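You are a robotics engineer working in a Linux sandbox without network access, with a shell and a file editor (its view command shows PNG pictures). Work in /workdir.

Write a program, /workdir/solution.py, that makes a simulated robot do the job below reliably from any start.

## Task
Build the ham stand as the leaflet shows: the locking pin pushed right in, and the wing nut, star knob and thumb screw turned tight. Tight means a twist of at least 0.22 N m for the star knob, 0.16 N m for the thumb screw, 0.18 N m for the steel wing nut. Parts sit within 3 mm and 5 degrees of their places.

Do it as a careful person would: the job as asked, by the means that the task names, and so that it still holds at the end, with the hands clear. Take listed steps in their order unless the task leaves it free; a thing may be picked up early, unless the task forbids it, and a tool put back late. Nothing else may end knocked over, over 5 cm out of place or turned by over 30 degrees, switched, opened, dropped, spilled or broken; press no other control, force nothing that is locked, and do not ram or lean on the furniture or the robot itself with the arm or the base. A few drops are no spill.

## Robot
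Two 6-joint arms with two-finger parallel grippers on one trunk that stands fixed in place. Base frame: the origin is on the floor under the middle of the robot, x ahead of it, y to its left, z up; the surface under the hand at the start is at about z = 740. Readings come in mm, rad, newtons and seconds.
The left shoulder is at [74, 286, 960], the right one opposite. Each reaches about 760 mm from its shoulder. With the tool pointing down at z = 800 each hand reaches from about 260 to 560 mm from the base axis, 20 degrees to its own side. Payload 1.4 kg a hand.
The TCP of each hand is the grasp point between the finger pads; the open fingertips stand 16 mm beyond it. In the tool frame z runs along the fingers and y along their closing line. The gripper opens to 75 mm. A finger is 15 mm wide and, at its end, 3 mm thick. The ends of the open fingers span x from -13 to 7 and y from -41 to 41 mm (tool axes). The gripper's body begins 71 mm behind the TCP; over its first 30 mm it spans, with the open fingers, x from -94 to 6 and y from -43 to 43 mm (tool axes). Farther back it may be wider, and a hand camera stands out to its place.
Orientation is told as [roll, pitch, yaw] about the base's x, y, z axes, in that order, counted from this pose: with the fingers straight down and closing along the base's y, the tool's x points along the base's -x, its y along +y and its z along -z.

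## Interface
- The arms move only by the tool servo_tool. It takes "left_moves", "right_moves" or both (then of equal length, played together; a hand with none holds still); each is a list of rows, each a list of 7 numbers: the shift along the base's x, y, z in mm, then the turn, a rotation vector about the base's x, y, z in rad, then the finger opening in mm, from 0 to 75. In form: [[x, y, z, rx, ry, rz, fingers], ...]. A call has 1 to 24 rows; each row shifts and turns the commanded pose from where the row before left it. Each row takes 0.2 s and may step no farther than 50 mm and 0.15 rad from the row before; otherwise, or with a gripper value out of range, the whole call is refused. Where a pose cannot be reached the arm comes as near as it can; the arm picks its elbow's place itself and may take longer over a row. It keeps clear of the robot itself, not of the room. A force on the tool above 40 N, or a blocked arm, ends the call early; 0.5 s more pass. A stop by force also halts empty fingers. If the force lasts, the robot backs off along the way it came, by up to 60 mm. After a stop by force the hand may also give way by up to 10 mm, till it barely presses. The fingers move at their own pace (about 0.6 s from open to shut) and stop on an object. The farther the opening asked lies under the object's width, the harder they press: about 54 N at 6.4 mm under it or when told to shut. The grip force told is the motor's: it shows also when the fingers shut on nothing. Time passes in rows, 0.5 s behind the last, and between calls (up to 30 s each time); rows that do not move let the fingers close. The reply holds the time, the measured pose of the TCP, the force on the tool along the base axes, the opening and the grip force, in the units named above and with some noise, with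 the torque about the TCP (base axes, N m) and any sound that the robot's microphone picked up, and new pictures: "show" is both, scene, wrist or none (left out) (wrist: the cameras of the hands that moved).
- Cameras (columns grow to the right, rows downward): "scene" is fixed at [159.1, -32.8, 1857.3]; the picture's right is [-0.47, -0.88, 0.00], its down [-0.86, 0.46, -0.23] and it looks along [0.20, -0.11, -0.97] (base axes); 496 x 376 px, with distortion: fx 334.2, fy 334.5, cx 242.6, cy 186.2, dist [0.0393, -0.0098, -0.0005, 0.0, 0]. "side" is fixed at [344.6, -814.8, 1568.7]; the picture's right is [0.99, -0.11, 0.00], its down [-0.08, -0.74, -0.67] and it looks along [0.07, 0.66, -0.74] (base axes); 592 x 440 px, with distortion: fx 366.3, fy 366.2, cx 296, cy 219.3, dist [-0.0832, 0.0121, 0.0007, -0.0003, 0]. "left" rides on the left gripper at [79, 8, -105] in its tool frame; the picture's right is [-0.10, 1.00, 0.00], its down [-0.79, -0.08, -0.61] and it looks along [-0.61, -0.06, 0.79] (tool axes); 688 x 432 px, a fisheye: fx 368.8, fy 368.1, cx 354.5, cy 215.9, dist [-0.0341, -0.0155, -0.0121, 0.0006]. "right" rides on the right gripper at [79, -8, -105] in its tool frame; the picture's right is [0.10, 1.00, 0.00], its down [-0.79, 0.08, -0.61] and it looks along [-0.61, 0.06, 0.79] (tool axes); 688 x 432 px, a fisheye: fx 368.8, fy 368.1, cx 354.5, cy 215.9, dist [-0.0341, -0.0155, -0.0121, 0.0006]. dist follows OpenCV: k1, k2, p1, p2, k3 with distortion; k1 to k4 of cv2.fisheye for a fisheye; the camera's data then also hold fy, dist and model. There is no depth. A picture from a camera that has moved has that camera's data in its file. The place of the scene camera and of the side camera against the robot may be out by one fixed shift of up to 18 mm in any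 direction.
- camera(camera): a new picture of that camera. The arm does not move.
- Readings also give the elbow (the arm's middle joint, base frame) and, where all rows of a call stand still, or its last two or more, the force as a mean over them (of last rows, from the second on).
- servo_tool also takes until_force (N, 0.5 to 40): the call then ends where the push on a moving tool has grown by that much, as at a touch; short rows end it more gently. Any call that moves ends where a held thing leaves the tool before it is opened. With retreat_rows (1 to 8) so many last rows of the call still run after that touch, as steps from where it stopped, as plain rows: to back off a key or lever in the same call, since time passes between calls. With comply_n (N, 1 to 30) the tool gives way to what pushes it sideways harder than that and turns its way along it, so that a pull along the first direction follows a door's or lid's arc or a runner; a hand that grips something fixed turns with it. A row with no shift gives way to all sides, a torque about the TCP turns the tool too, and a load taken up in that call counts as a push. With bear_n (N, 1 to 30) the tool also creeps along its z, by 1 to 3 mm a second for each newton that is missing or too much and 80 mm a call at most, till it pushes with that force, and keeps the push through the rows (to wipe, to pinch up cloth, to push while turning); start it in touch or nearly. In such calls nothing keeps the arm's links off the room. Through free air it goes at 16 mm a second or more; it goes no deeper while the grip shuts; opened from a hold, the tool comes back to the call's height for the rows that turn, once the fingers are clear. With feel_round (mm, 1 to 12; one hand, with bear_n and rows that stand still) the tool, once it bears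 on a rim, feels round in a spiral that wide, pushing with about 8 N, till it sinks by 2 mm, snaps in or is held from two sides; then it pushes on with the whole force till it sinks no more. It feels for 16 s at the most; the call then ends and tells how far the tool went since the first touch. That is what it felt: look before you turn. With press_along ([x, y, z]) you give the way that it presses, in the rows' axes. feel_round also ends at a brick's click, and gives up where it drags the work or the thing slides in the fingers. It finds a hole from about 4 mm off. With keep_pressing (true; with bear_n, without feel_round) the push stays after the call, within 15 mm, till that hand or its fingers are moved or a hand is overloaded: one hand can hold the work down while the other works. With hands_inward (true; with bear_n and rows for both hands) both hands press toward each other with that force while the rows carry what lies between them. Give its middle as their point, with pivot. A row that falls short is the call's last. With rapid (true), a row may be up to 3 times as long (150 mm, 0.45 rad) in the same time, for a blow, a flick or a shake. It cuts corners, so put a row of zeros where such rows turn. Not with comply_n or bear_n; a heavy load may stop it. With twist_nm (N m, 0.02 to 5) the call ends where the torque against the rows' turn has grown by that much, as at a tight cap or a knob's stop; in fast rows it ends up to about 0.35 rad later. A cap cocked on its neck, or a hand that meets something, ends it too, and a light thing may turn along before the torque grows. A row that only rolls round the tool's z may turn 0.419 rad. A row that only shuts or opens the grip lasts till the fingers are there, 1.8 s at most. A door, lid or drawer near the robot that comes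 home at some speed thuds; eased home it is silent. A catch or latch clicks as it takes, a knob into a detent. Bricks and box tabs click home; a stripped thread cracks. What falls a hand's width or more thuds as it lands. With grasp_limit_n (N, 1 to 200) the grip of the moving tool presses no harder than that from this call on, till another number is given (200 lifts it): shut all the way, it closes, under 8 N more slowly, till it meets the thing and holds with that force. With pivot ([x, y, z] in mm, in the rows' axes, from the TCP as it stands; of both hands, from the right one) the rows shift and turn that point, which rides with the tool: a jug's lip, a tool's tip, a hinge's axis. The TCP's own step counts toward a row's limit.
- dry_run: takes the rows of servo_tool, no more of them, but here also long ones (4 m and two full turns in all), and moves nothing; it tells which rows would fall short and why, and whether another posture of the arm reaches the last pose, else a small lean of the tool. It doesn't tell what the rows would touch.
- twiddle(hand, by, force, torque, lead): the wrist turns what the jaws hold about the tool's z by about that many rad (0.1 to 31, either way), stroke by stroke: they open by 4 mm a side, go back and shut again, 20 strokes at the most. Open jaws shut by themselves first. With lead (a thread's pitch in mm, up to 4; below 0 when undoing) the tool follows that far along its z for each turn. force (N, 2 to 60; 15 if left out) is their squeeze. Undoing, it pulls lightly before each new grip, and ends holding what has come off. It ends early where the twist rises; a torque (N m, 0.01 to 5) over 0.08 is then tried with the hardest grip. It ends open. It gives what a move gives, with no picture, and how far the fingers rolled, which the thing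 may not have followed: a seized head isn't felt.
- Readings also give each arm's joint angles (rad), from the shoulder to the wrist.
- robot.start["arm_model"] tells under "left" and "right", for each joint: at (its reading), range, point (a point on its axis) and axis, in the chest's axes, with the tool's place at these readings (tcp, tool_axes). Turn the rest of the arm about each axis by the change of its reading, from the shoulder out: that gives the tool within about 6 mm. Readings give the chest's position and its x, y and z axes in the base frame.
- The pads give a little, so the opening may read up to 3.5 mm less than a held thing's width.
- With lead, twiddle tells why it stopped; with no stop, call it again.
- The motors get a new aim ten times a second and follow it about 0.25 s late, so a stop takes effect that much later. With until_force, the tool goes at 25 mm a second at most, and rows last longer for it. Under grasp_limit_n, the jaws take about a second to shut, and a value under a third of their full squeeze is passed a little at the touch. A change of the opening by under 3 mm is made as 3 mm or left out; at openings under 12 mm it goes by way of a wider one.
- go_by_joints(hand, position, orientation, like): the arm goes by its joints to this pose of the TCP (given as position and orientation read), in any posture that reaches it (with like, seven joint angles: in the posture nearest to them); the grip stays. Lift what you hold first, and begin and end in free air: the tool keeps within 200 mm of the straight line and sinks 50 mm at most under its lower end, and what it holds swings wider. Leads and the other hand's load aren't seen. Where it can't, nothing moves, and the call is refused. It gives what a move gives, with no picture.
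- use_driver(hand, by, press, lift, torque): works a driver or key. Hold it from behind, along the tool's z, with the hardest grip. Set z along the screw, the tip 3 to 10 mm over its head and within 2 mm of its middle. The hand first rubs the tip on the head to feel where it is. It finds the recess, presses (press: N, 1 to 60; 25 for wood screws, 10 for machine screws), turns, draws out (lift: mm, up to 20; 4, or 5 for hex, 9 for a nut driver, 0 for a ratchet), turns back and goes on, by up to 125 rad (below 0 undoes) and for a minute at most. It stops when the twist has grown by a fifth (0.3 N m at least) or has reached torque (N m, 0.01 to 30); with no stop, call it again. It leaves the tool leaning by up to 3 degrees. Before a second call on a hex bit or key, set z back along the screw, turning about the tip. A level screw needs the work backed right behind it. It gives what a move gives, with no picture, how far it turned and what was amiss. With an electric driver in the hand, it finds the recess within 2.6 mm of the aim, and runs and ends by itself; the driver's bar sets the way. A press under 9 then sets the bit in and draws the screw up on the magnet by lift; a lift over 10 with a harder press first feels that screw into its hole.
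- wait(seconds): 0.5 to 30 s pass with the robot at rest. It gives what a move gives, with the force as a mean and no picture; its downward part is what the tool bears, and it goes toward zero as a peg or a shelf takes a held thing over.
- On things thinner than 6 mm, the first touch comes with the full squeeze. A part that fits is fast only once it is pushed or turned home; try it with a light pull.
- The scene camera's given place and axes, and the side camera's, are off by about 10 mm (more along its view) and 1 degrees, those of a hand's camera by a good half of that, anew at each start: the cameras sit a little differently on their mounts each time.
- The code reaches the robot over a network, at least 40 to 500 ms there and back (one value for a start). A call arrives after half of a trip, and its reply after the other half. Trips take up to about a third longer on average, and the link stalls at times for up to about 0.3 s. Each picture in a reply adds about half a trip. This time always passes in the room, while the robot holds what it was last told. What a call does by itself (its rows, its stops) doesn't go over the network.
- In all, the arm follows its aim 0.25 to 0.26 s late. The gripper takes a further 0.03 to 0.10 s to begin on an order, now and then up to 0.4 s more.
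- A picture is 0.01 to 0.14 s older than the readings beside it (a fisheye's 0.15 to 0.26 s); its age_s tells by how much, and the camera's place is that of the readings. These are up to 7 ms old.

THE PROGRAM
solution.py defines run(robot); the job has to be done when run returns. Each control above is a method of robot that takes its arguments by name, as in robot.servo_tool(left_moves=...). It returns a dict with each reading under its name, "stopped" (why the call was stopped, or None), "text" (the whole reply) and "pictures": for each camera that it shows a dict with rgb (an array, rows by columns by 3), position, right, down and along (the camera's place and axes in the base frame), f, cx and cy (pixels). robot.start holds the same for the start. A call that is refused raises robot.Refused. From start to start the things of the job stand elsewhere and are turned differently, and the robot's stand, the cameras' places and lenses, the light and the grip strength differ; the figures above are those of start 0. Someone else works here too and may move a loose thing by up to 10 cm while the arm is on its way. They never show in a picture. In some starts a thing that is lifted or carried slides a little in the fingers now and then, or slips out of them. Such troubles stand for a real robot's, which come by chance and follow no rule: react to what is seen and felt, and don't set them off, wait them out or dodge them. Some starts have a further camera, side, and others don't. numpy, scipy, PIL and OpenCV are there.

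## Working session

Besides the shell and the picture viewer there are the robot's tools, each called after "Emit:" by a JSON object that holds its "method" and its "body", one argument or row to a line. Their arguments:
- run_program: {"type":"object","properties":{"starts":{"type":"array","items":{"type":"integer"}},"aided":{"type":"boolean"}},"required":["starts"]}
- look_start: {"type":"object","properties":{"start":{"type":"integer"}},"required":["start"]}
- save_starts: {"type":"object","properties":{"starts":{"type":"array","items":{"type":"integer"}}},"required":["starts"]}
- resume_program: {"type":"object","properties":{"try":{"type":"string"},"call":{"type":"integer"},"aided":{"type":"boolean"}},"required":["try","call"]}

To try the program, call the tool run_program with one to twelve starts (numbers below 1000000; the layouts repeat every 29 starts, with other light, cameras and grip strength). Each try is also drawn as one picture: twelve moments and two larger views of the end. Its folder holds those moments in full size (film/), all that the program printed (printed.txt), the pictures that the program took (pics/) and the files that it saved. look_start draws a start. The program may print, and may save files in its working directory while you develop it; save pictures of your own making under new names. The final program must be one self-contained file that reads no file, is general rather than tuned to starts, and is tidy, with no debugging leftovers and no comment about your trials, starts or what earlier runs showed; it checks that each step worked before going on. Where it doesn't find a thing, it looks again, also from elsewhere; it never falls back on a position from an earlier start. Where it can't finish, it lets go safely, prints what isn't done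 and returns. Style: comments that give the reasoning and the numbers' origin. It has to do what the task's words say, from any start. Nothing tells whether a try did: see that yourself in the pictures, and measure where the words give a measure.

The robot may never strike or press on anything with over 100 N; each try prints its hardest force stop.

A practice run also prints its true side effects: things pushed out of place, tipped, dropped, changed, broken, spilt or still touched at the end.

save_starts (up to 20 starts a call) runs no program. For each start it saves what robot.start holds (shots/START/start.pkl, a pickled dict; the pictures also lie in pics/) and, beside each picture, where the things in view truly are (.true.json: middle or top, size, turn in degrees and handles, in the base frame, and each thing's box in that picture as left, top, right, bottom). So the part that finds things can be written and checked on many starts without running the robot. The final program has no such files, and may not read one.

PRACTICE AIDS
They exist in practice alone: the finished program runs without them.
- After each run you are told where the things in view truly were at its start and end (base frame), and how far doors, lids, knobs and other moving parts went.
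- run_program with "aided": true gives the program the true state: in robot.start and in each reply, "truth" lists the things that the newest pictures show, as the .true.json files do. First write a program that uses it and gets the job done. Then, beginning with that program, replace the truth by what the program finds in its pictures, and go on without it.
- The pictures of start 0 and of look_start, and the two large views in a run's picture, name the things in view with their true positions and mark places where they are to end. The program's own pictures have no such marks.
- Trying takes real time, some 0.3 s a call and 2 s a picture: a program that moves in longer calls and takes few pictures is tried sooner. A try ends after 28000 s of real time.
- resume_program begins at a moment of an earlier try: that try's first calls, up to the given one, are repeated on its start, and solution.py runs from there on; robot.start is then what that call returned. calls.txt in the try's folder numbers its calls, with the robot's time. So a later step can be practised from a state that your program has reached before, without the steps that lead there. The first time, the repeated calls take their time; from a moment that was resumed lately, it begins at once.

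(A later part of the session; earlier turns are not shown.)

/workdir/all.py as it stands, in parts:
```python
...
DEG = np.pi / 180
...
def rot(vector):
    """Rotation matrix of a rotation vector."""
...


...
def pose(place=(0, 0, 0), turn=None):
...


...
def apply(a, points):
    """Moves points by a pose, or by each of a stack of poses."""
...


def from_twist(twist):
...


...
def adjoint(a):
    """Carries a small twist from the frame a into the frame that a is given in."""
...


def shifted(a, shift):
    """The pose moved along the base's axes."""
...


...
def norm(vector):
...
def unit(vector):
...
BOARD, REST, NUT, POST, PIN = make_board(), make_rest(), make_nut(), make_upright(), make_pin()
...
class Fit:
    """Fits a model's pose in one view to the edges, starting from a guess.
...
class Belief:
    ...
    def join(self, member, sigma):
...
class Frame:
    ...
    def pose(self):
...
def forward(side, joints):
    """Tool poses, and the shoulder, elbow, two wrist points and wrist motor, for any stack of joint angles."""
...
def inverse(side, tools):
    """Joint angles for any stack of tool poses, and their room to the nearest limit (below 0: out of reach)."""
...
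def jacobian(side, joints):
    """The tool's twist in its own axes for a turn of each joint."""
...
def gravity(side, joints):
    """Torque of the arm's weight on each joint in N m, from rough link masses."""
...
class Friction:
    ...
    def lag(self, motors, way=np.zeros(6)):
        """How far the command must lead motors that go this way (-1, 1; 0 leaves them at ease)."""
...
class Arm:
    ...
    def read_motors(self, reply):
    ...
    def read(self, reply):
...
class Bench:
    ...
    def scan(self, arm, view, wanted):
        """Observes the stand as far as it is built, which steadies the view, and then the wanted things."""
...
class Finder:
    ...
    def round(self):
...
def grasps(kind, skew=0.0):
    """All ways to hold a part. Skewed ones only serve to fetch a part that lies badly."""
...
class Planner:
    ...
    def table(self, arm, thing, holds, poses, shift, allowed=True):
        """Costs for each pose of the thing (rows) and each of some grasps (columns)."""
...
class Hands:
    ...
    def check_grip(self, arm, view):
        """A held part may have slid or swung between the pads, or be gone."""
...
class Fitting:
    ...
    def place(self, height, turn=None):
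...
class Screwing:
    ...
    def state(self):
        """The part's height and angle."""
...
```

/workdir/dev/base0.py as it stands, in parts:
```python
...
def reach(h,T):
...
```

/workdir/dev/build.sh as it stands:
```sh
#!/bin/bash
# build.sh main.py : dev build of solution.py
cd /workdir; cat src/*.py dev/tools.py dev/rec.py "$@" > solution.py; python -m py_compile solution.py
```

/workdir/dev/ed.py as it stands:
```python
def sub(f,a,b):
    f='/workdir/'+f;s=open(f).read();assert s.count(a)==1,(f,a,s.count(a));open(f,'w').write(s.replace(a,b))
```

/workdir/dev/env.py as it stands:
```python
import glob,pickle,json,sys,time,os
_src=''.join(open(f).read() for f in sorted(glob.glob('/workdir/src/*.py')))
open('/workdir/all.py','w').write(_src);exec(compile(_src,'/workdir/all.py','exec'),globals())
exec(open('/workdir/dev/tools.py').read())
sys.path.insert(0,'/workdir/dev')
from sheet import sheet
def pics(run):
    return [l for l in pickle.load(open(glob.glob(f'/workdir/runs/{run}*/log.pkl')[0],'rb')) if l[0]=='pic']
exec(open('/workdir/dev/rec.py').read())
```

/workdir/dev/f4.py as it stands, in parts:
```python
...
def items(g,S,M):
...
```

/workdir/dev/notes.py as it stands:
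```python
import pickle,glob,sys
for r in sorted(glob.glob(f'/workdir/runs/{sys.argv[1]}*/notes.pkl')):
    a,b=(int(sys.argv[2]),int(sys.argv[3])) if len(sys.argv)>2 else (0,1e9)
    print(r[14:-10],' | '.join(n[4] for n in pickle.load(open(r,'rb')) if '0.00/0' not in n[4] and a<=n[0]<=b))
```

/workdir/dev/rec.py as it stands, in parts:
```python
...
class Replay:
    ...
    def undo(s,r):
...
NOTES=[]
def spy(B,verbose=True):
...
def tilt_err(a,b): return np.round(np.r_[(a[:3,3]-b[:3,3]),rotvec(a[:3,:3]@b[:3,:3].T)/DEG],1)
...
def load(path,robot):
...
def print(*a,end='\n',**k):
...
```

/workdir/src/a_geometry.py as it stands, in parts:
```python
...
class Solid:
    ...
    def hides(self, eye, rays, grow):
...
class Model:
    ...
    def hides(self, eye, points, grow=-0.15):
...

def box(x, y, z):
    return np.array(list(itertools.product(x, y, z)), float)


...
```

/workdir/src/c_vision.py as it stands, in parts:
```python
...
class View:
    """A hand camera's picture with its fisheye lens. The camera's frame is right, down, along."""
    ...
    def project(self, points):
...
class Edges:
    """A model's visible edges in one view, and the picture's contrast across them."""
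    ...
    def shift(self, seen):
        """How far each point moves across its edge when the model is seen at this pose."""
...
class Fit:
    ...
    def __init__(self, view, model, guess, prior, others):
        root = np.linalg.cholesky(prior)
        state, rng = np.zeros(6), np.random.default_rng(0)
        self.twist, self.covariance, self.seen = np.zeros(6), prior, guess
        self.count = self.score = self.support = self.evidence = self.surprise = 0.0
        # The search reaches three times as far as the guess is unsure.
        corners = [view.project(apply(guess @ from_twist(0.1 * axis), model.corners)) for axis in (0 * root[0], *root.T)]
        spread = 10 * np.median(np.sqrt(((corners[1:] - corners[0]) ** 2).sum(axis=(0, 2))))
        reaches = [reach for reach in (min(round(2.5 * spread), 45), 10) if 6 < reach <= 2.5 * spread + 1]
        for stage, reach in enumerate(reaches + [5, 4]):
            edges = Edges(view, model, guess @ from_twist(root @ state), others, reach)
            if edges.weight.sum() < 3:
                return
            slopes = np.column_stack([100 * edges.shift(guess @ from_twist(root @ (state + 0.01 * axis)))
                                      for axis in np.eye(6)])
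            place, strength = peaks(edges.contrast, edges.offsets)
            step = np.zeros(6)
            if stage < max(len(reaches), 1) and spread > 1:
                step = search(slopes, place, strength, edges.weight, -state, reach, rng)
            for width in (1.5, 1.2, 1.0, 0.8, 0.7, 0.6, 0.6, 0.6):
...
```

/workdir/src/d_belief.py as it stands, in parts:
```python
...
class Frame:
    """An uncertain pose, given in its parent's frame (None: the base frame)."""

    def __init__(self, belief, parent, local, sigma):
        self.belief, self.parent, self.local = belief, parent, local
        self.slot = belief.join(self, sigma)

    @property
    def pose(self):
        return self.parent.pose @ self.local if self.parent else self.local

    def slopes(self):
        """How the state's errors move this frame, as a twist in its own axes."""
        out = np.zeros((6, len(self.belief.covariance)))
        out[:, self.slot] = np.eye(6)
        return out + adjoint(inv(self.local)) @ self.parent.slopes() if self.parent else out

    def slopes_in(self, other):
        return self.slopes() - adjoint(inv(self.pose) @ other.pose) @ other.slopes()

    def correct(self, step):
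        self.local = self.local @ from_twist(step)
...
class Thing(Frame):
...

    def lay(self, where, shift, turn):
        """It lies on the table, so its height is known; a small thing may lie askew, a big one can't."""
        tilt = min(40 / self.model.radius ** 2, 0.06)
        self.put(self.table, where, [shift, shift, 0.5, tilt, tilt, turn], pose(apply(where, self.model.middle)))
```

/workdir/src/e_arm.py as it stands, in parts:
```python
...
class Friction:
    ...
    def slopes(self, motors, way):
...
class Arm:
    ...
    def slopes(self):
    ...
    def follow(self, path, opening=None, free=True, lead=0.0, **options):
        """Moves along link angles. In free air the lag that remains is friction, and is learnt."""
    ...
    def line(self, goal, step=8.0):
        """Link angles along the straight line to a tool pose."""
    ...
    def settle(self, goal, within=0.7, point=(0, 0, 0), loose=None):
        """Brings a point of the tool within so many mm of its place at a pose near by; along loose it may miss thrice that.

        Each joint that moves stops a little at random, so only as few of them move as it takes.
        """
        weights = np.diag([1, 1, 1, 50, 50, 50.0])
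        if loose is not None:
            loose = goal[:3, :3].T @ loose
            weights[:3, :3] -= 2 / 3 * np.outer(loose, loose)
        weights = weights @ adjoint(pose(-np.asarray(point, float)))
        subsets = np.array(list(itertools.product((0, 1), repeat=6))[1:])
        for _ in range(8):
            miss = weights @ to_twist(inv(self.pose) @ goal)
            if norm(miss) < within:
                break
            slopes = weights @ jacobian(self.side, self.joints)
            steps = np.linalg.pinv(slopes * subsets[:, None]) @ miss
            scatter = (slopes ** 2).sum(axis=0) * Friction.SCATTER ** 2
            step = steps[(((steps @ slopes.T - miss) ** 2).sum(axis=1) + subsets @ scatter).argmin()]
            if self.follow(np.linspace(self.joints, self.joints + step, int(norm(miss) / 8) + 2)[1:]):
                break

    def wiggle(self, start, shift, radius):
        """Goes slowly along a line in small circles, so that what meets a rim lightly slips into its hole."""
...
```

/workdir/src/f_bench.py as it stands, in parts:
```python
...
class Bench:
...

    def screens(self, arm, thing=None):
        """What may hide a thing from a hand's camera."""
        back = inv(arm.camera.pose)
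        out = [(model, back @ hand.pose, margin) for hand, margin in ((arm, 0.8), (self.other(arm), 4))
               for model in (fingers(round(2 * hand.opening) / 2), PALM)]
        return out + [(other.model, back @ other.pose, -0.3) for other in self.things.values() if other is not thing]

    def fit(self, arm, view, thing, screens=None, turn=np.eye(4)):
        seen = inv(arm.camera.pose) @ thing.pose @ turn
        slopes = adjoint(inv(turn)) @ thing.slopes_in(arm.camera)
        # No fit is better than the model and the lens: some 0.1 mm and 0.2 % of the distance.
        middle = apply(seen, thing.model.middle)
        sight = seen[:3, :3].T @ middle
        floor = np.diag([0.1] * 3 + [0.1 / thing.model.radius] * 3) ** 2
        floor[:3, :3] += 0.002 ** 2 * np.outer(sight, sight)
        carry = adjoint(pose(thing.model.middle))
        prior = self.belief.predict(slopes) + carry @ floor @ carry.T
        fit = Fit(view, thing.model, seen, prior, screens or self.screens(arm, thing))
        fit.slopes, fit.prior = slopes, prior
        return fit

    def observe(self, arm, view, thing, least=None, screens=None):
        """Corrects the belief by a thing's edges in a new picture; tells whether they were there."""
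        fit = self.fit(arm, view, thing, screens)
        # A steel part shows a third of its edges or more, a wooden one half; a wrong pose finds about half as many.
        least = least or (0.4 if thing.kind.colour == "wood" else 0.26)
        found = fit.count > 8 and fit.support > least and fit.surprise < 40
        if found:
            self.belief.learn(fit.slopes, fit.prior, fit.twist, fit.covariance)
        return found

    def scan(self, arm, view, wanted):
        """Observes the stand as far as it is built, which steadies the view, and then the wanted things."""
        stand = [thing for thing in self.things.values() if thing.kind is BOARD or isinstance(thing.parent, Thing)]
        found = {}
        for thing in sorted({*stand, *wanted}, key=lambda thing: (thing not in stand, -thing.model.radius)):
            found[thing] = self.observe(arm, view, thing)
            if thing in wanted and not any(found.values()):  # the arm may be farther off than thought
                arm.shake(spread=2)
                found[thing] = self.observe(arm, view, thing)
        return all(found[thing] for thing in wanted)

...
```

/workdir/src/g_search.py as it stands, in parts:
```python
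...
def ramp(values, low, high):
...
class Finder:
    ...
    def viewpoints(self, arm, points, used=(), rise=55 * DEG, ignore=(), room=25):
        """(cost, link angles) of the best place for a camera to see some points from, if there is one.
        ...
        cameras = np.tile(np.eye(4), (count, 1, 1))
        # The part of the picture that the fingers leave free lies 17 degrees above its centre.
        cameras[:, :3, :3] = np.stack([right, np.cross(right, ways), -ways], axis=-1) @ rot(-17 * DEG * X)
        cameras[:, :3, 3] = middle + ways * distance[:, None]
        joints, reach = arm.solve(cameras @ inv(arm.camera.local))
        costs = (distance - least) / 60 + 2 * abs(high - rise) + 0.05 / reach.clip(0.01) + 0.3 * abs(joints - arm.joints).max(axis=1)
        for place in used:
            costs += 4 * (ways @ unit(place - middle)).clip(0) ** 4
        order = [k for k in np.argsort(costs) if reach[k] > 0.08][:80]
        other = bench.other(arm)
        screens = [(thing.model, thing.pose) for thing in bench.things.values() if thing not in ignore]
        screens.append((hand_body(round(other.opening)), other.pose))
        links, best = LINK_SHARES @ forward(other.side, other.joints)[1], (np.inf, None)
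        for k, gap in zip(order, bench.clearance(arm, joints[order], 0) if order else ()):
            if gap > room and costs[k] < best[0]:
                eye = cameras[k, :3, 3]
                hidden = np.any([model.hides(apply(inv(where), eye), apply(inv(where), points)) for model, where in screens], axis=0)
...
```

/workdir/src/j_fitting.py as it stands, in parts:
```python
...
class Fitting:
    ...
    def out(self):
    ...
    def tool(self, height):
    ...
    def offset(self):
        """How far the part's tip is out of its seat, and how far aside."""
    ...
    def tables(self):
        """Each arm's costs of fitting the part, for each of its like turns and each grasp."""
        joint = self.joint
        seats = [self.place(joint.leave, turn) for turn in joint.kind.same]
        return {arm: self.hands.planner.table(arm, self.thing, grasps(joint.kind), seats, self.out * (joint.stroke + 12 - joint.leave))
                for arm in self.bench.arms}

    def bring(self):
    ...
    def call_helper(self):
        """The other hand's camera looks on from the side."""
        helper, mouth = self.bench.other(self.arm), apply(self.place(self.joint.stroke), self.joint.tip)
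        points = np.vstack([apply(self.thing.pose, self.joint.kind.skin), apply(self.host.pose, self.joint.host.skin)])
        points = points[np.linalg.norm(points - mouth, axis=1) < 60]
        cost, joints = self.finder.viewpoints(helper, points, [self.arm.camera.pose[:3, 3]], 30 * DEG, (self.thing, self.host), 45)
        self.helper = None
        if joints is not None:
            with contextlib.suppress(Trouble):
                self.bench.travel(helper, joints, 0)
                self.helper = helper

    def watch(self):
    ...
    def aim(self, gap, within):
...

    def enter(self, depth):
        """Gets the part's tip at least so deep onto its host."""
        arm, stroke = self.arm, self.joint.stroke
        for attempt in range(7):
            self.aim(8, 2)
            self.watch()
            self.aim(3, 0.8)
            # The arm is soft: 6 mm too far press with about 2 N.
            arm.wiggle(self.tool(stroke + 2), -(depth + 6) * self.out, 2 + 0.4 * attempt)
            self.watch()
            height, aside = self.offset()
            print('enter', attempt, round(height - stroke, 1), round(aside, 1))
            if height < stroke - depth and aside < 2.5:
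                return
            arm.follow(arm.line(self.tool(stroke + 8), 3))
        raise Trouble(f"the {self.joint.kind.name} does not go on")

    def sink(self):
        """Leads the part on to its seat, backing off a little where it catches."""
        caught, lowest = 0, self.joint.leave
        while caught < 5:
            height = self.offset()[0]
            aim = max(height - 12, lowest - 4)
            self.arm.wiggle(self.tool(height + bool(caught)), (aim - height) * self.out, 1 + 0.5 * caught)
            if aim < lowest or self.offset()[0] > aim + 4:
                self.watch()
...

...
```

```bash
cd /workdir && cat dev/r2.py; python dev/notes.py 044 38 80; export OMP_NUM_THREADS=1; cd dev; python show.py 044 full 45 51 61 76
```

```text
from env import *
robot=Replay('040_start3');H=resume(robot,'038_start3','pin');B=H.bench
W=Fitting(H,JOINTS[3])
try: W.bring()
except (Trouble,EndOfLog) as e: print(e)
arm=W.arm;print(arm.grip.tool.round(2),arm.opening)
load=(PIN,arm.held.local);g=arm.solve(W.tool(74.5));print(arm.joints,g,arm.pose.round(2),W.tool(74.5).round(2))
J=np.linspace(arm.joints,g[0],12);print(B.clearance(arm,J,arm.opening,load=load),B.clearance(arm,J,arm.opening))
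for i in range(5):
    t=time.time();p=B.route(arm,g[0],arm.opening);print(len(p),time.time()-t,min(B.clearance(arm,np.linspace(a,b,20),arm.opening,load=load).min() for a,b in zip(p,p[1:])))
044_start3 l38:oard 0.80/63/1 d1.4/0.2 | l38:rest 0.62/39/0 d0.1/0.0 | l38: nut 0.40/24/1 d0.3/0.1 | l38: pin 0.42/70/1 d0.3/0.2 | l45: pin 0.75/40/6 d2.6/3.2 | l45:oard 0.81/117/1 d0.7/0.0 | l45:rest 0.54/55/1 d0.2/0.0 | l45: nut 0.41/45/2 d0.4/0.1 | l51: pin 0.46/27/1 d1.1/0.7 | l51:oard 0.48/174/9 d2.8/0.5 | l51:ight 0.27/41/7 d0.8/0.1 | l61: pin 0.61/7/0 d0.3/0.3 | l61: pin 0.66/7/0 d1.3/1.4 | l61:oard 0.43/176/4 d1.4/0.5 | l61:ight 0.05/51/1 d0.2/0.0 | l64: pin 0.77/20/1 d4.4/5.4 | l64:oard 0.47/176/5 d1.8/0.2 | l64:ight 0.12/41/0 d0.2/0.0 | l74: pin 0.76/14/0 d0.9/1.3 | l74:oard 0.44/173/3 d1.2/0.3 | l74:ight 0.09/42/0 d0.1/0.0 | l76: pin 0.83/32/1 d1.7/1.3 | l76:oard 0.51/176/5 d1.3/0.3 | l76:ight 0.86/43/2 d0.2/0.2 | l80: pin 0.83/20/0 d0.8/0.4 | l80:oard 0.46/183/7 d1.0/0.1 | l80:ight 0.08/46/0 d0.2/0.0
```

View /workdir/v/a.png

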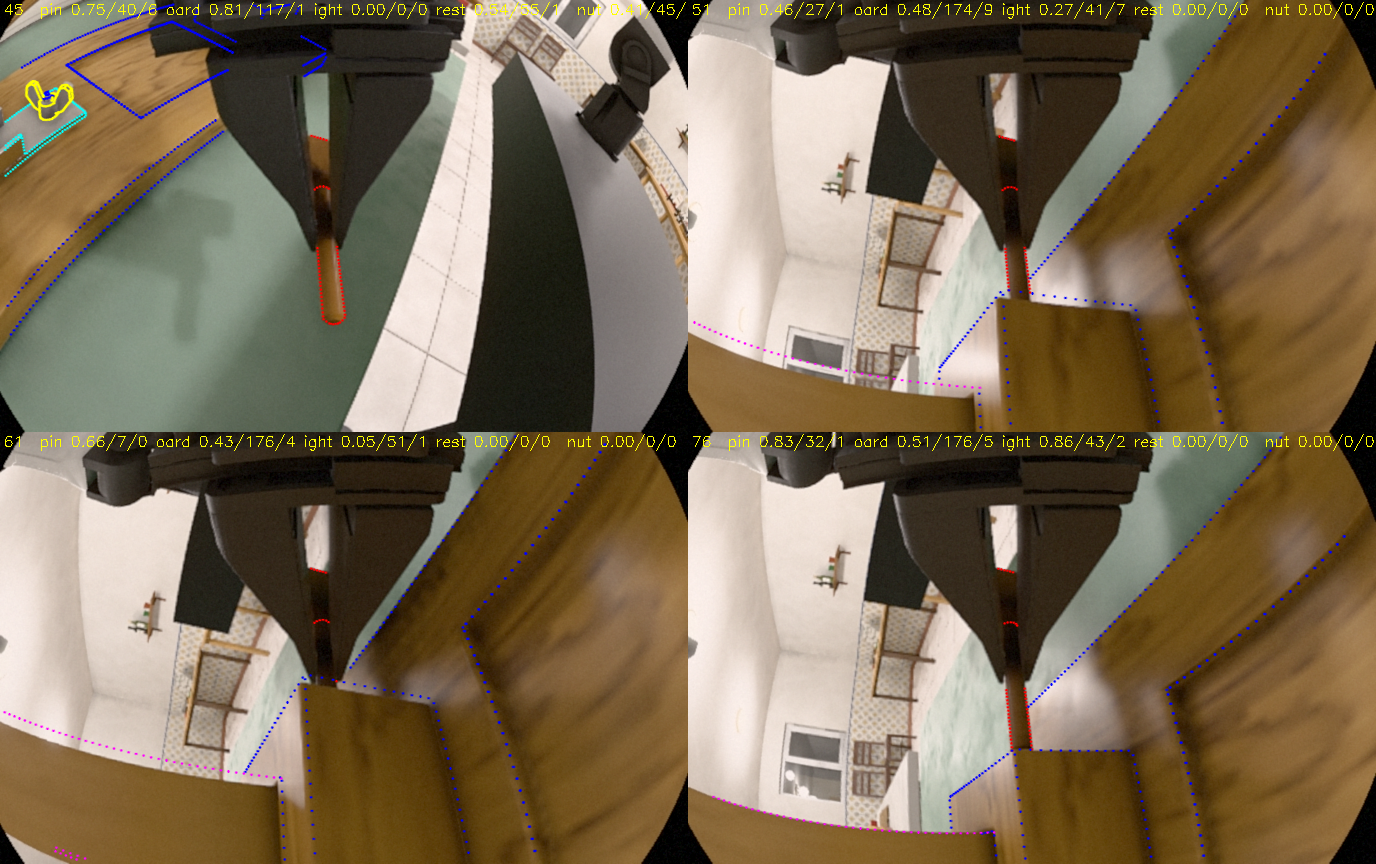

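```bash
cd /workdir && export OMP_NUM_THREADS=1 && cat > dev/r3.py <<'E'
# r3.py RUN TAG : runs the vision of a Fitting over the recorded pictures after a checkpoint
from env import *
run,tag=sys.argv[1:3];robot=Replay(run+'*');W=load(glob.glob(f'/workdir/runs/{run}*/ck_{tag}.pkl')[0],robot);B=W.bench
base=int(sys.argv[3]);spy(B,False);t0=time.time()
for i in range(W.ckcall-base+1,len(robot.all)):
    r=robot.undo(robot.all[i][2]);robot.log=robot.all[:i+1]
    for a in B.arms:
        if a.name+'_moves' in robot.all[i][1]: a.read(r)
    for name,p in r['pictures'].items():
        a=getattr(B,name);v=View(p);n=len(NOTES)
        if a.held: W.hands.check_grip(a,v)
        B.scan(a,v,[W.host] if a is W.arm else [W.host,W.thing])
        print(' | '.join(x[4] for x in NOTES[n:] if '0.00/0' not in x[4]),tilt_err(W.thing.pose@pose(W.joint.tip),W.place(W.joint.stroke)@pose(W.joint.tip)))
print(time.time()-t0)
E
cd dev; python r3.py 044 hover3 580
python - <<'E'
from ed import sub
sub('src/c_vision.py','''        # The search reaches three times as far as the guess is unsure.
        corners = [view.project(apply(guess @ from_twist(0.1 * axis), model.corners)) for axis in (0 * root[0], *root.T)]
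        spread = 10 * np.median(np.sqrt(((corners[1:] - corners[0]) ** 2).sum(axis=(0, 2))))
        reaches = [reach for reach in (min(round(2.5 * spread), 45), 10) if 6 < reach <= 2.5 * spread + 1]
''','''        # The search reaches three times as far as the guess is unsure.
        edges = Edges(view, model, guess, others, 0)
        if edges.weight.sum() < 3:
            return
        spread = 10 * np.percentile(np.linalg.norm([edges.shift(guess @ from_twist(0.1 * axis)) for axis in root.T], axis=0), 75)
        reaches = [reach for reach in (min(round(3 * spread), 45), 10) if 6 < reach <= 3 * spread + 1]
''')
E
python r3.py 044 hover3 580
```

```text
l51: pin 0.46/27/1 d1.1/0.7 | l51:oard 0.48/174/9 d2.8/0.5 | l51:ight 0.27/41/7 d0.8/0.1 [-8.5  0.5 -1.3 -0.3  1.1  0.4]
l61: pin 0.61/7/0 d0.3/0.3 | l61: pin 0.66/7/0 d1.3/1.4 | l61:oard 0.42/183/4 d1.4/0.4 | l61:ight 0.06/49/0 d0.0/0.0 [ 2.6 -0.6 -4.5  0.3  1.  -0.9]
l64: pin 0.79/19/1 d4.4/6.0 | l64:oard 0.47/176/6 d1.7/0.3 | l64:ight 0.12/41/0 d0.1/0.0 [-7.2 -7.  -5.1  0.2  2.5 -5.1]
l74: pin 0.74/14/0 d0.8/1.5 | l74:oard 0.44/173/3 d1.1/0.3 | l74:ight 0.25/43/6 d0.9/0.2 [ 1.1 -3.2 -8.2  0.5  2.1 -3. ]
l76: pin 0.83/32/1 d1.2/1.7 | l76:oard 0.51/176/6 d1.3/0.3 | l76:ight 0.86/43/3 d0.2/0.2 [-7.9 -3.  -1.1 -0.2  1.3 -2. ]
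l80: pin 0.81/20/0 d0.3/0.5 | l80:oard 0.47/182/6 d0.8/0.1 | l80:ight 0.07/46/0 d0.0/0.0 [ 0.9 -2.5 -3.2  0.3  1.7 -2.8]
l82: pin 0.85/33/0 d0.3/0.4 | l82:oard 0.49/181/4 d0.7/0.2 | l82:ight 0.89/43/19 d1.1/0.1 [-7.6 -1.7 -2.3 -0.   0.8 -2.5]
l92: pin 0.88/23/0 d0.2/0.5 | l92:oard 0.43/181/9 d1.0/0.2 | l92:ight 0.90/42/2 d0.3/0.0 [-1.2 -3.9 -8.9  0.6  2.  -3.7]
l94: pin 0.83/34/0 d0.2/0.1 | l94:oard 0.55/176/6 d1.6/0.2 | l94:ight 0.90/44/3 d0.3/0.0 [-8.1 -2.3 -0.9  0.1  1.2 -2.7]
l104: pin 0.87/20/0 d0.1/0.2 | l104:oard 0.45/180/6 d1.8/0.3 | l104:ight 0.90/43/1 d0.1/0.1 [-1.5 -4.9 -7.   0.5  2.2 -4.3]
l106: pin 0.88/32/0 d0.3/0.1 | l106:oard 0.47/180/2 d0.9/0.1 | l106:ight 0.93/44/1 d0.1/0.1 [-6.3 -1.1 -3.2 -0.1  1.6 -2.9]
l116: pin 0.88/20/0 d0.2/0.1 | l116:oard 0.43/177/5 d1.4/0.2 | l116:ight 0.92/43/1 d0.2/0.1 [-2.  -6.3 -8.4  0.6  2.4 -4.5]
l118: pin 0.85/33/0 d0.1/0.2 | l118:oard 0.50/176/1 d0.5/0.0 | l118:ight 0.92/44/1 d0.1/0.0 [-7.2 -2.4 -2.   0.1  1.2 -3. ]
l128: pin 0.86/21/0 d0.1/0.3 | l128:oard 0.43/180/2 d0.6/0.1 | l128:ight 0.92/44/0 d0.1/0.0 [-1.7 -4.4 -7.9  0.6  2.6 -4.7]
2.760463237762451
l51: pin 0.46/27/1 d1.1/0.7 | l51:oard 0.48/162/6 d2.9/0.5 | l51:ight 0.90/38/2 d0.3/0.1 [-11.6  -0.6  -3.6  -0.    1.    0.2]
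l61: pin 0.59/8/0 d0.3/0.3 | l61:oard 0.45/177/5 d1.3/0.3 | l61:ight 0.92/39/0 d0.1/0.1 [-0.5 -2.1 -6.4  0.6  0.8 -1.5]
l64: pin 0.63/25/2 d1.7/1.9 | l64:oard 0.45/168/4 d1.0/0.2 | l64:ight 0.85/38/3 d0.4/0.1 [-9.6 -3.2 -5.   0.4  0.6 -2. ]
l74: pin 0.61/18/0 d1.0/0.9 | l74:oard 0.49/171/3 d1.1/0.4 | l74:ight 0.89/41/1 d0.1/0.1 [-1.5  0.8 -7.4  0.7 -0.2  0.7]
l76: pin 0.69/34/2 d1.7/2.3 | l76:oard 0.51/178/2 d0.6/0.0 | l76:ight 0.92/43/0 d0.0/0.1 [-8.   1.   0.9 -0.  -0.7  1.5]
l80: pin 0.78/21/0 d0.8/0.4 | l80:oard 0.45/187/6 d1.6/0.2 | l80:ight 0.07/46/0 d0.0/0.0 [ 0.9  0.2 -0.3  0.3 -0.4  0.9]
l82: pin 0.83/32/1 d1.1/1.1 | l82:oard 0.53/176/9 d2.3/0.3 | l82:ight 0.90/42/1 d0.2/0.1 [-9.3  0.3 -1.9  0.1 -0.5  0.7]
l92: pin 0.79/24/0 d0.5/0.3 | l92:oard 0.45/179/5 d1.3/0.2 | l92:ight 0.92/42/1 d0.2/0.0 [-2.6 -1.4 -7.7  0.7  0.3 -0.4]
l94: pin 0.80/34/0 d0.7/0.5 | l94:oard 0.56/176/4 d1.3/0.2 | l94:ight 0.91/44/0 d0.1/0.0 [-9.6 -0.1  0.1  0.2 -0.2  0.3]
l104: pin 0.83/20/0 d0.7/0.6 | l104:oard 0.45/180/4 d1.6/0.3 | l104:ight 0.93/43/0 d0.1/0.0 [-3.5 -2.3 -5.8  0.6  0.5 -0.6]
l106: pin 0.87/31/0 d0.5/0.7 | l106:oard 0.46/180/2 d1.0/0.1 | l106:ight 0.94/44/0 d0.1/0.1 [-8.1  0.7 -2.3  0.1  0.2  0.1]
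l116: pin 0.84/20/0 d0.3/0.1 | l116:oard 0.44/177/3 d1.3/0.2 | l116:ight 0.93/43/0 d0.0/0.0 [-3.9 -4.4 -7.5  0.8  0.9 -1.6]
l118: pin 0.82/33/0 d0.3/0.2 | l118:oard 0.49/176/1 d0.7/0.1 | l118:ight 0.93/44/0 d0.1/0.0 [-9.5 -0.6 -1.2  0.2 -0.3  0.1]
l128: pin 0.86/22/0 d0.3/0.8 | l128:oard 0.44/178/2 d0.7/0.1 | l128:ight 0.93/44/0 d0.0/0.0 [-3.7 -3.  -7.2  0.7  1.3 -2. ]
2.6729166507720947
```

```bash
cd /workdir/dev && export OMP_NUM_THREADS=1 && cat > r4.py <<'E'
# r4.py RUN TAG BASE a b: commands and motors
from env import *
run,tag=sys.argv[1:3];robot=Replay(run+'*');W=load(glob.glob(f'/workdir/runs/{run}*/ck_{tag}.pkl')[0],robot);B=W.bench
base=int(sys.argv[3]);a=W.arm;C=forward(a.side,a.command)[0];print(a.motors,gravity(a.side,a.motors),a.friction.state.T,a.friction.lag(a.motors,1)*1000,a.friction.lag(a.motors,-1)*1000,a.errors[6:12]*1000,sep='\n');m0=a.motors
print((a.pose[:3,:3]@(adjoint(pose(-apply(W.thing.local,W.joint.tip)))@jacobian(a.side,a.joints))[:3]).round())
for i in range(W.ckcall-base+1,int(sys.argv[4])):
    name,kw,r=robot.all[i]
    rows=kw.get(a.name+'_moves')
    if not rows: continue
    cs=[]
    for row in rows: C=pose(C[:3,3]+row[:3],rot(row[3:6])@C[:3,:3]);cs.append(inverse(a.side,C)[0])
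    m=a.read_motors(r)
    if len(rows)>20 and len(sys.argv)>5:
        for c in cs: print('      ',np.round((c-m0)*1000))
    print(i,len(rows),'cmd',np.round((cs[-1]-m0)*1000),'mot',np.round((m-m0)*1000),'lag',np.round((cs[-1]-m)*1000),r[a.name+'_ft_force'],'pic' if r['pictures'] else '')
E
python r4.py 044 hover3 580 65 v
```

```text
[ 0.993  1.023  1.768 -0.685  0.998 -1.838]
[-0.    11.148  3.964  1.207  0.134  0.025]
[[ 0.     0.002 -0.012 -0.004 -0.007  0.005]
 [ 0.718  0.925  0.969  1.228  1.011  1.109]]
[ 5.145 29.437  2.203 17.917  5.648 17.272]
[ -4.183 -25.374 -27.054 -26.878 -19.838  -7.132]
[ 2.543  1.142  0.661 -0.051  1.536  1.453]
[[-540.  -96. -171.  -59.  172.   -1.]
 [-313.  153.  271.   93.   84.   35.]
 [   0. -603. -380. -241.  -12.  -76.]]
48 3 cmd [ -9.   2. -12. -42.  -7.   5.] mot [ -3.  -1.   1. -27.  -1.   0.] lag [ -6.   3. -13. -15.  -6.   5.] [-0.3, -1.1, 0.7] 
49 3 cmd [ -4.   1. -12.   9.  14.   5.] mot [ -2.  -1.   0. -23.   6.  -0.] lag [ -1.   2. -12.  32.   8.   6.] [0.8, -0.1, 0.1] 
50 3 cmd [ -3.   1. -12. -17.   0.  41.] mot [ -2.  -1.   0. -22.   4.  21.] lag [ -0.   2. -13.   5.  -3.  20.] [-0.1, 0.8, -0.4] 
51 2 cmd [ -3.   1. -12. -17.  -2.  27.] mot [ -2.  -1.   0. -22.   4.  21.] lag [ -1.   2. -12.   6.  -6.   7.] [-0.1, -0.1, 0.1] pic
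52 3 cmd [ -3.   1. -12. -17.  23. -10.] mot [ -3.   0.   0. -22.   6.  -2.] lag [  0.   1. -12.   6.  17.  -9.] [-1.0, 1.1, 0.5] 
53 3 cmd [ -4.   2. -12. -17.  28.   4.] mot [ -2.  -1.  -0. -23.  19.  -2.] lag [ -2.   3. -12.   6.  10.   5.] [0.3, 0.6, -0.3] 
54 3 cmd [ -3.   1. -12. -17.  -1.   4.] mot [ -2.  -0.  -0. -22.  13.  -1.] lag [ -1.   2. -12.   4. -14.   5.] [-0.5, 1.3, 0.5] 
55 3 cmd [ -3.   2. -13. -16.  11. -10.] mot [ -3.  -0.  -0. -22.  13.  -2.] lag [  0.   2. -12.   6.  -1.  -8.] [-0.6, 1.0, -0.2] 
56 3 cmd [ -4.   2. -13. -16.  11.  19.] mot [ -3.  -0.  -1. -22.  14.   2.] lag [ -1.   2. -12.   6.  -2.  17.] [0.6, 1.2, -0.2] 
57 3 cmd [ -4.   2. -13. -16.  12.  21.] mot [ -2.  -0.  -1. -22.  14.   8.] lag [ -1.   2. -12.   6.  -1.  13.] [-0.8, -0.4, 0.1] 
58 3 cmd [ -3.   2. -13. -16.  13.  -8.] mot [ -3.  -0.  -1. -22.  14.  -3.] lag [  0.   2. -12.   6.  -1.  -5.] [-0.2, 0.5, 0.6] 
59 3 cmd [ -4.   2. -13. -16.  12.  21.] mot [ -3.  -0.  -2. -22.  13.   2.] lag [ -0.   2. -11.   6.  -1.  19.] [0.3, -0.2, 0.2] 
       [ -8.  29. -29.   9.  -0.  -4.]
       [-21.  33. -50.  38. -19. -17.]
       [-21.  35. -54.  40. -19. -17.]
       [-22.  39. -57. -10. -19. -17.]
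       [-24.  40. -23. -13. -21. -18.]
       [-26. -22. -17. -13. -23. -20.]
       [-27. -27. -17.  41. -24. -20.]
       [-12.  31. -57.  48.   5.   7.]
       [-11.  38. -66.  51.   6.   8.]
       [-26.  44. -70.  -1. -23. -19.]
       [-28.  45. -34.  -6. -25. -21.]
       [-31. -17. -27.  -7. -28. -23.]
       [-32. -23. -25.  47. -29. -23.]
       [-17. -24. -63.  54.   0.   4.]
       [-16.  39. -73.  58.   1.   5.]
       [-16.  46. -79.   8.   1.   5.]
       [-33.  49. -45.   3. -29. -23.]
       [-36. -13. -38.   0. -32. -25.]
       [-38. -19. -33.  52. -33. -26.]
       [-23. -22. -69.  59.  -5. -26.]
       [-22.  41. -79.  63.  -4.   1.]
       [-37.  46. -82.  13. -33. -26.]
       [-38. -13. -48.  12. -34. -27.]
       [-38. -13. -48.  12. -34. -27.]
60 24 cmd [-38. -13. -48.  12. -34. -27.] mot [-31.  16. -50.  36. -34. -20.] lag [ -8. -29.   1. -24.  -0.  -7.] [0.0, -1.5, -1.2] 
61 2 cmd [-31.  18. -62.  42. -35. -15.] mot [-30.  18. -50.  36. -34. -20.] lag [ -2.   0. -12.   6.  -1.   5.] [-1.9, 1.0, -0.5] pic
62 6 cmd [  5. -31.   2. -32.  21.  12.] mot [-0. -2. -4. -5. 12. -5.] lag [  5. -29.   6. -26.  10.  16.] [1.8, -2.2, -2.5] 
63 3 cmd [  0.  -2. -13. -38.   9.  -0.] mot [ -2.   0.  -3. -13.  11.  -5.] lag [  2.  -2. -11. -25.  -2.   5.] [0.9, 0.1, 0.2] 
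64 2 cmd [ -1.   0. -13. -13.   9.  -1.] mot [ -2.  -0.  -3. -11.  11.  -6.] lag [  1.   0. -10.  -2.  -2.   5.] [0.2, -0.3, 0.0] pic
```

```bash
cd /workdir/dev && export OMP_NUM_THREADS=1 && python - <<'E'
from ed import sub
sub('dev/r3.py','''        if a.name+'_moves' in robot.all[i][1]: a.read(r)
''','''        if a.name+'_moves' in robot.all[i][1]:
            a.read(r)
            if len(sys.argv)>4 and a is W.arm and int(sys.argv[4])<=i<=int(sys.argv[5]): print('     ',i,len(robot.all[i][1][a.name+'_moves']),tilt_err(W.thing.pose@pose(W.joint.tip),W.place(W.joint.stroke)@pose(W.joint.tip)),a.slack.round(1),(a.errors[-6:]*1000).round(1),a.force)
''')
E
python r3.py 044 hover3 580 82 106 | sed -n 7,37p
```

```text
      82 2 [-7.1  1.5  0.9 -0.2 -1.1  1.7] [-0.9  0.7 -1.   1.  -0.8 -0.2] [-1.4  1.  -0.8 -0.3 -1.7 -0.8] [ 0.6 -0.4 -0.3]
l82: pin 0.83/32/1 d1.1/1.1 | l82:oard 0.53/176/9 d2.3/0.3 | l82:ight 0.90/42/1 d0.2/0.1 [-9.3  0.3 -1.9  0.1 -0.5  0.7]
      83 3 [-5.4  1.3  0.9 -0.5 -0.6  1.9] [-0.9  0.9 -0.7  1.  -1.  -1. ] [ 0.5  2.1  1.6 -0.3 -1.6 -0.8] [ 0.  -0.4  0.5]
      84 3 [-5.5  1.6  0.3 -0.6 -0.   2.1] [-0.9  0.9 -1.   1.   1.  -1. ] [ 0.5  2.1  1.6 -0.3 -1.4 -0.7] [-0.6  0.4 -1.7]
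      85 3 [-5.5  1.5  0.5 -0.6 -0.2  2.1] [-1.   0.8 -0.7  1.   0.2  1. ] [ 0.5  2.1  1.6 -0.3 -1.4 -0.5] [ 0.1  0.1 -0.7]
      86 3 [-6.8  0.4  1.  -0.7 -0.3  1.5] [-0.8  0.6 -0.3  1.   1.   1. ] [ 0.5  2.1  1.6 -0.3 -1.1 -0.5] [-0.2  0.3 -1. ]
      87 3 [-4.6  1.9  0.9 -0.5 -0.5  2.2] [-0.9  1.  -1.  -0.2 -1.  -0.3] [ 0.5  2.   1.6 -0.3 -0.9 -0.4] [ 0.4 -0.3 -0.6]
      88 3 [-5.4  1.4  0.9 -0.5 -0.5  2. ] [-1.   0.9 -0.4 -0.   1.  -0.1] [ 0.5  2.   1.5 -0.3 -0.7 -0.4] [ 0.5 -0.5 -0.6]
      89 3 [-6.3  0.7  1.1 -0.6 -0.4  1.7] [-0.9  0.6 -0.3  1.   1.  -0.1] [ 0.4  2.   1.5 -0.3 -0.6 -0.4] [-0.4  0.8  0.4]
      90 3 [-6.2  1.1  0.4 -0.6  0.   1.9] [-0.8  0.7 -0.  -1.  -1.  -1. ] [ 0.4  2.   1.5 -0.3 -0.5 -0.3] [ 0.1 -0.1 -0.1]
      91 24 [-2.9 -1.2 -6.7  0.7  0.1 -0.1] [ 1. -1.  1. -1.  1.  1.] [ 0.3  1.6  1.1 -0.2 -0.4 -0.3] [-2.7  2.5  2.2]
      92 2 [-3.5 -1.6 -6.6  0.6  0.2 -0.3] [ 0.4 -0.8  1.  -0.   1.   1. ] [ 0.3  1.5  1.1 -0.2 -0.3 -0.2] [0.3 0.  0. ]
l92: pin 0.79/24/0 d0.5/0.3 | l92:oard 0.45/179/5 d1.3/0.2 | l92:ight 0.92/42/1 d0.2/0.0 [-2.6 -1.4 -7.7  0.7  0.3 -0.4]
      93 6 [-8.4  0.7  1.2  0.1 -0.5  0.8] [-1.  1. -1.  1. -1. -1.] [-1.   2.3  0.5 -0.2  0.8 -0.6] [ 1.2 -2.8 -3. ]
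      94 2 [-8.3  0.5  1.9 -0.  -0.5  0.8] [-0.4 -0.8 -1.   1.  -0.2 -1. ] [-0.9  2.1  0.5 -0.2  0.8 -0.6] [ 0.6 -0.3 -1.3]
l94: pin 0.80/34/0 d0.7/0.5 | l94:oard 0.56/176/4 d1.3/0.2 | l94:ight 0.91/44/0 d0.1/0.0 [-9.6 -0.1  0.1  0.2 -0.2  0.3]
      95 3 [-6.7  1.3  0.6  0.3 -0.7  0.3] [ 1.  -0.8  0.1 -1.  -0.2  1. ] [-0.2  2.9  1.7  0.5 -0.8 -1.3] [-0.2  0.3  0.1]
      96 3 [-5.3  2.2  0.5  0.4 -0.9  0.8] [ 0.4 -0.7  0.2 -1.  -1.   0. ] [-0.2  2.9  1.7  0.5 -0.7 -1.3] [0.5 0.4 0.4]
      97 3 [-5.7  1.9  0.7  0.4 -0.9  0.6] [-0.4 -0.4 -0.8  0.5  1.   1. ] [-0.2  2.9  1.7  0.5 -0.5 -1.2] [-0.5  0.  -0.6]
      98 3 [-7.   1.2  0.6  0.3 -0.7  0.3] [ 0.2 -0.7  0.6 -1.   1.   0.8] [-0.1  2.9  1.6  0.5 -0.4 -1.2] [-0.7 -0.2 -1.8]
      99 3 [-6.2  1.6  0.6  0.3 -0.8  0.5] [ 0.5 -0.3 -0.1 -0.7 -1.  -0.2] [-0.1  2.8  1.6  0.5 -0.4 -1.1] [-0.6  0.8 -0.2]
      100 2 [-6.2  1.6  0.8  0.3 -0.8  0.5] [ 0.1 -0.6 -0.5  0.6 -0.5  1. ] [-0.1  2.8  1.6  0.5 -0.3 -1.1] [-0.2 -0.4 -0.4]
      101 3 [-6.2  1.7  0.4  0.3 -0.6  0.6] [-0.4 -0.4 -0.3 -0.5 -0.2 -1. ] [-0.1  2.7  1.6  0.5 -0.3 -0.8] [-0.1  0.6  0.1]
      102 3 [-6.2  1.8  0.3  0.3 -0.5  0.6] [ 0.1 -0.3  0.  -1.   0.5  0.7] [-0.1  2.7  1.6  0.5 -0.3 -0.8] [ 0.1  0.4 -0.7]
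      103 24 [-0.8 -1.8 -4.5  0.3  0.6 -0.9] [ 1. -1.  1. -1.  1.  1.] [-0.1  2.1  1.2  0.4 -0.2 -0.6] [ 0.3 -2.6 -2.6]
      104 2 [-1.1 -1.6 -5.5  0.5  0.7 -0.9] [-0.1 -1.   0.5 -1.   1.   1. ] [-0.1  2.   1.2  0.3 -0.2 -0.6] [ 0.9 -0.4 -0.2]
l104: pin 0.83/20/0 d0.7/0.6 | l104:oard 0.45/180/4 d1.6/0.3 | l104:ight 0.93/43/0 d0.1/0.0 [-3.5 -2.3 -5.8  0.6  0.5 -0.6]
      105 5 [-8.8  0.8 -1.1 -0.1 -0.2  0.5] [-1.  1. -1.  1. -1. -1.] [ 1.8  2.   1.   0.5 -1.3 -1.7] [ 1.7 -1.9 -1.2]
      106 2 [-8.8  1.  -1.4  0.  -0.2  0.5] [-1.  -0.2 -1.  -1.  -1.   1. ] [ 1.8  1.9  0.9  0.5 -1.2 -1.6] [ 0.4 -1.   0.1]
l106: pin 0.87/31/0 d0.5/0.7 | l106:oard 0.46/180/2 d1.0/0.1 | l106:ight 0.94/44/0 d0.1/0.1 [-8.1  0.7 -2.3  0.1  0.2  0.1]
l116: pin 0.84/20/0 d0.3/0.1 | l116:oard 0.44/177/3 d1.3/0.2 | l116:ight 0.93/43/0 d0.0/0.0 [-3.9 -4.4 -7.5  0.8  0.9 -1.6]
```

```bash
cd /workdir/dev && export OMP_NUM_THREADS=1 && python - <<'E'
from ed import sub
sub('src/a_geometry.py','''def box(x, y, z):''','''class Group:
    """Models that move as one, each given with its pose."""

    def __init__(self, parts):
        self.parts = parts
        self.points = np.vstack([apply(where, model.points) for model, where in parts])
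        self.tangents = np.vstack([model.tangents @ where[:3, :3].T for model, where in parts])
        self.length = np.concatenate([model.length for model, _ in parts])

    def outline(self, eye):
        shown, first = [], 0
        for model, where in self.parts:
            index = first + model.outline(apply(inv(where), eye))
            for other, back in ((other, inv(there)) for other, there in self.parts if other is not model):
                index = index[~other.hides(apply(back, eye), apply(back, self.points[index]), -0.3)]
            shown.append(index)
            first += len(model.points)
        return np.concatenate(shown)


def box(x, y, z):''')
sub('src/d_belief.py','''    def lay(self, where''','''    @property
    def doubt(self):
        """By how many mm it may be off on its parent."""
        lever = np.diag([1, 1, 1] + [self.model.radius] * 3) @ adjoint(pose(-self.model.middle))
        return np.sqrt(np.trace(lever @ self.belief.covariance[self.slot, self.slot] @ lever.T))

    def lay(self, where''')
sub('src/f_bench.py','''    def screens(self, arm, thing=None):
        """What may hide a thing from a hand's camera."""''','''    def screens(self, arm, things):
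        """What may hide some things from a hand's camera."""''')
sub('src/f_bench.py','''for other in self.things.values() if other is not thing]

    def fit(self, arm, view, thing, screens=None, turn=np.eye(4)):
''','''for other in self.things.values() if other not in things]

    def fit(self, arm, view, thing, screens=None, turn=np.eye(4)):
        """Fits a thing together with what sits on it at a known place."""
        riders = [other for other in self.things.values() if other.parent is thing and other.doubt < 1.5]
        model = Group([(thing.model, np.eye(4))] + [(rider.model, rider.local) for rider in riders])
''')
sub('src/f_bench.py','''fit = Fit(view, thing.model, seen, prior, screens or self.screens(arm, thing))''','''fit = Fit(view, model, seen, prior, screens or self.screens(arm, [thing, *riders]))''')
sub('src/f_bench.py','''        stand = [thing for thing in self.things.values() if thing.kind is BOARD or isinstance(thing.parent, Thing)]
        found = {}
        for thing in sorted({*stand, *wanted}, key=lambda thing: (thing not in stand, -thing.model.radius)):
''','''        parents, found = [thing.parent for thing in self.things.values()], {}
        stand = [thing for thing in self.things.values() if thing.kind is BOARD or thing in parents]
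        for thing in sorted({*stand, *wanted}, key=lambda thing: (thing not in stand, -thing.model.radius)):
''')
sub('src/f_bench.py','''(0.4 if thing.kind.colour == "wood" else 0.26)''','''(0.36 if thing.kind.colour == "wood" else 0.26)''')
E
python r3.py 044 hover3 580; python - <<'E'
from env import *
H=load('/workdir/runs/038_start3/ck_pin.pkl',None)
for t in H.bench.things.values(): print(t.kind.name,round(t.doubt,2))
E
```

```text
l51: pin 0.46/27/1 d1.1/0.7 | l51:oard 0.51/204/5 d3.0/0.4 [-11.4  -0.5  -3.4  -0.1   1.    0.2]
l61: pin 0.59/8/0 d0.3/0.3 | l61:oard 0.52/218/4 d1.4/0.3 [-0.3 -2.  -6.3  0.6  0.8 -1.5]
l64: pin 0.63/25/2 d1.7/2.0 | l64:oard 0.48/209/4 d1.3/0.3 [-9.2 -3.  -4.8  0.4  0.7 -2. ]
l74: pin 0.59/18/0 d1.0/0.9 | l74:oard 0.52/216/2 d1.2/0.2 [-1.2  0.9 -7.2  0.6 -0.2  0.8]
l76: pin 0.70/34/2 d1.7/2.2 | l76:oard 0.58/223/2 d0.7/0.1 [-7.9  1.2  1.1 -0.1 -0.7  1.6]
l80: pin 0.79/21/0 d0.8/0.4 | l80:oard 0.52/228/3 d1.3/0.2 [-1.6  0.6 -2.8  0.6 -0.3  0.8]
l82: pin 0.81/34/1 d1.1/1.2 | l82:oard 0.59/223/1 d0.4/0.1 [-9.1  0.4 -1.8  0.1 -0.5  0.7]
l92: pin 0.80/24/0 d0.5/0.2 | l92:oard 0.51/222/6 d1.4/0.2 [-2.5 -1.3 -7.5  0.7  0.4 -0.4]
l94: pin 0.80/34/0 d0.6/0.4 | l94:oard 0.60/225/3 d1.4/0.3 [-9.5 -0.1  0.2  0.1 -0.2  0.3]
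l104: pin 0.83/20/0 d0.7/0.5 | l104:oard 0.53/226/4 d1.5/0.2 [-3.3 -2.2 -5.6  0.5  0.5 -0.6]
l106: pin 0.86/31/0 d0.5/0.7 | l106:oard 0.54/226/2 d1.1/0.2 [-8.   0.8 -2.2  0.1  0.1  0.2]
l116: pin 0.84/20/0 d0.3/0.1 | l116:oard 0.51/223/2 d1.1/0.1 [-3.7 -4.4 -7.4  0.7  0.9 -1.5]
l118: pin 0.82/33/0 d0.2/0.1 | l118:oard 0.57/222/2 d0.8/0.2 [-9.1 -0.6 -1.1  0.2 -0.3  0.1]
l128: pin 0.85/22/0 d0.2/0.6 | l128:oard 0.53/225/2 d0.7/0.1 [-3.5 -2.9 -7.1  0.7  1.3 -1.9]
4.120760917663574
board 0.42
leaflet 14.15
holder 5.88
wooden arm 5.91
upright 0.44
locking pin 1.38
hoof ring 5.94
spiked rest 0.15
star knob 5.64
thumb screw 6.07
wing nut 0.26
```

```bash
cd /workdir/dev && export OMP_NUM_THREADS=1 && python - <<'E'
from ed import sub
sub('src/e_arm.py','''weights = np.diag([1, 1, 1, 50, 50, 50.0])''','''weights = np.diag([1, 1, 1, 35, 35, 35.0])''')
sub('src/e_arm.py','''            step = steps[(((steps @ slopes.T - miss) ** 2).sum(axis=1) + subsets @ scatter).argmin()]
            if self.follow(np.linspace(self.joints, self.joints + step, int(norm(miss) / 8) + 2)[1:]):
                break
''','''            left = ((steps @ slopes.T - miss) ** 2).sum(axis=1) + subsets @ scatter
            path = np.linspace(self.joints, self.joints + steps[left.argmin()], int(norm(miss) / 8) + 2)[1:]
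            if left.min() > 0.75 * miss @ miss or self.follow(path):
                break
''')
sub('src/g_search.py','''if reach[k] > 0.08][:80]''','''if reach[k] > 0.08][:250]''')
sub('src/j_fitting.py','''        joint = self.joint
        seats = [self.place(joint.leave, turn) for turn in joint.kind.same]
        return {arm: self.hands.planner.table(arm, self.thing, grasps(joint.kind), seats, self.out * (joint.stroke + 12 - joint.leave))
                for arm in self.bench.arms}
''','''        joint, holds, out = self.joint, grasps(self.joint.kind), {}
        seats = [self.place(joint.leave, turn) for turn in joint.kind.same]
        tools = np.array([[self.place(joint.stroke, turn) @ grasp.tool for grasp in holds] for turn in joint.kind.same])
        for arm in self.bench.arms:
            # A camera behind the hole's mouth is of little help.
            facing = unit((tools @ arm.camera.local)[..., :3, 3] - apply(self.place(joint.stroke), joint.tip)) @ self.out
            out[arm] = 5 * ramp(-facing, -0.4, 0) + self.hands.planner.table(
                arm, self.thing, holds, seats, self.out * (joint.stroke + 12 - joint.leave))
        return out
''')
sub('src/j_fitting.py','''        helper, mouth = self.bench.other(self.arm), apply(self.place(self.joint.stroke), self.joint.tip)
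        points = np.vstack([apply(self.thing.pose, self.joint.kind.skin), apply(self.host.pose, self.joint.host.skin)])
        points = points[np.linalg.norm(points - mouth, axis=1) < 60]
        cost, joints = self.finder.viewpoints(helper, points, [self.arm.camera.pose[:3, 3]], 30 * DEG, (self.thing, self.host), 45)
''','''        helper, skin = self.bench.other(self.arm), self.joint.kind.skin
        points = apply(self.place(self.joint.stroke + 5), skin[np.linalg.norm(skin - self.joint.tip, axis=1) < 30])
        cost, joints = self.finder.viewpoints(helper, points, [self.arm.camera.pose[:3, 3]], 30 * DEG, (self.thing,), 35)
        print('helper cost', cost)
''')
sub('src/j_fitting.py','''        for attempt in range(7):
            self.aim(8, 2)
            self.watch()
            self.aim(3, 0.8)
            # The arm is soft: 6 mm too far press with about 2 N.
            arm.wiggle(self.tool(stroke + 2), -(depth + 6) * self.out, 2 + 0.4 * attempt)
''','''        for attempt in range(10):
            self.aim(8, 2)
            self.watch()
            self.aim(3, 0.8)
            print('  aimed', np.round(self.offset(), 1))
            # The arm is soft: 6 mm too far press with about 2 N.
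            self.advance(stroke + 2, stroke - depth - 4, 2 + 0.3 * attempt)
''')
sub('src/j_fitting.py','''    def enter(self, depth):''','''    def advance(self, start, end, radius):
        """Goes inward between two heights. Only downward it circles: on a level way that makes the shoulder sink."""
        if self.out[2] > 0.5:
            self.arm.wiggle(self.tool(start), (end - start) * self.out, radius)
        else:
            aside = np.cross(self.out, self.bench.rng.normal(0, max(radius - 2, 0), 3))
            self.arm.follow(self.arm.line(shifted(self.tool(end), aside), 1.5), free=False)

    def enter(self, depth):''')
sub('src/j_fitting.py','''            self.arm.wiggle(self.tool(height + bool(caught)), (aim - height) * self.out, 1 + 0.5 * caught)''','''            self.advance(height + bool(caught), aim, 1 + 0.5 * caught)''')
E
cd ..; dev/build.sh dev/m9.py
```

```text
(no output)
```

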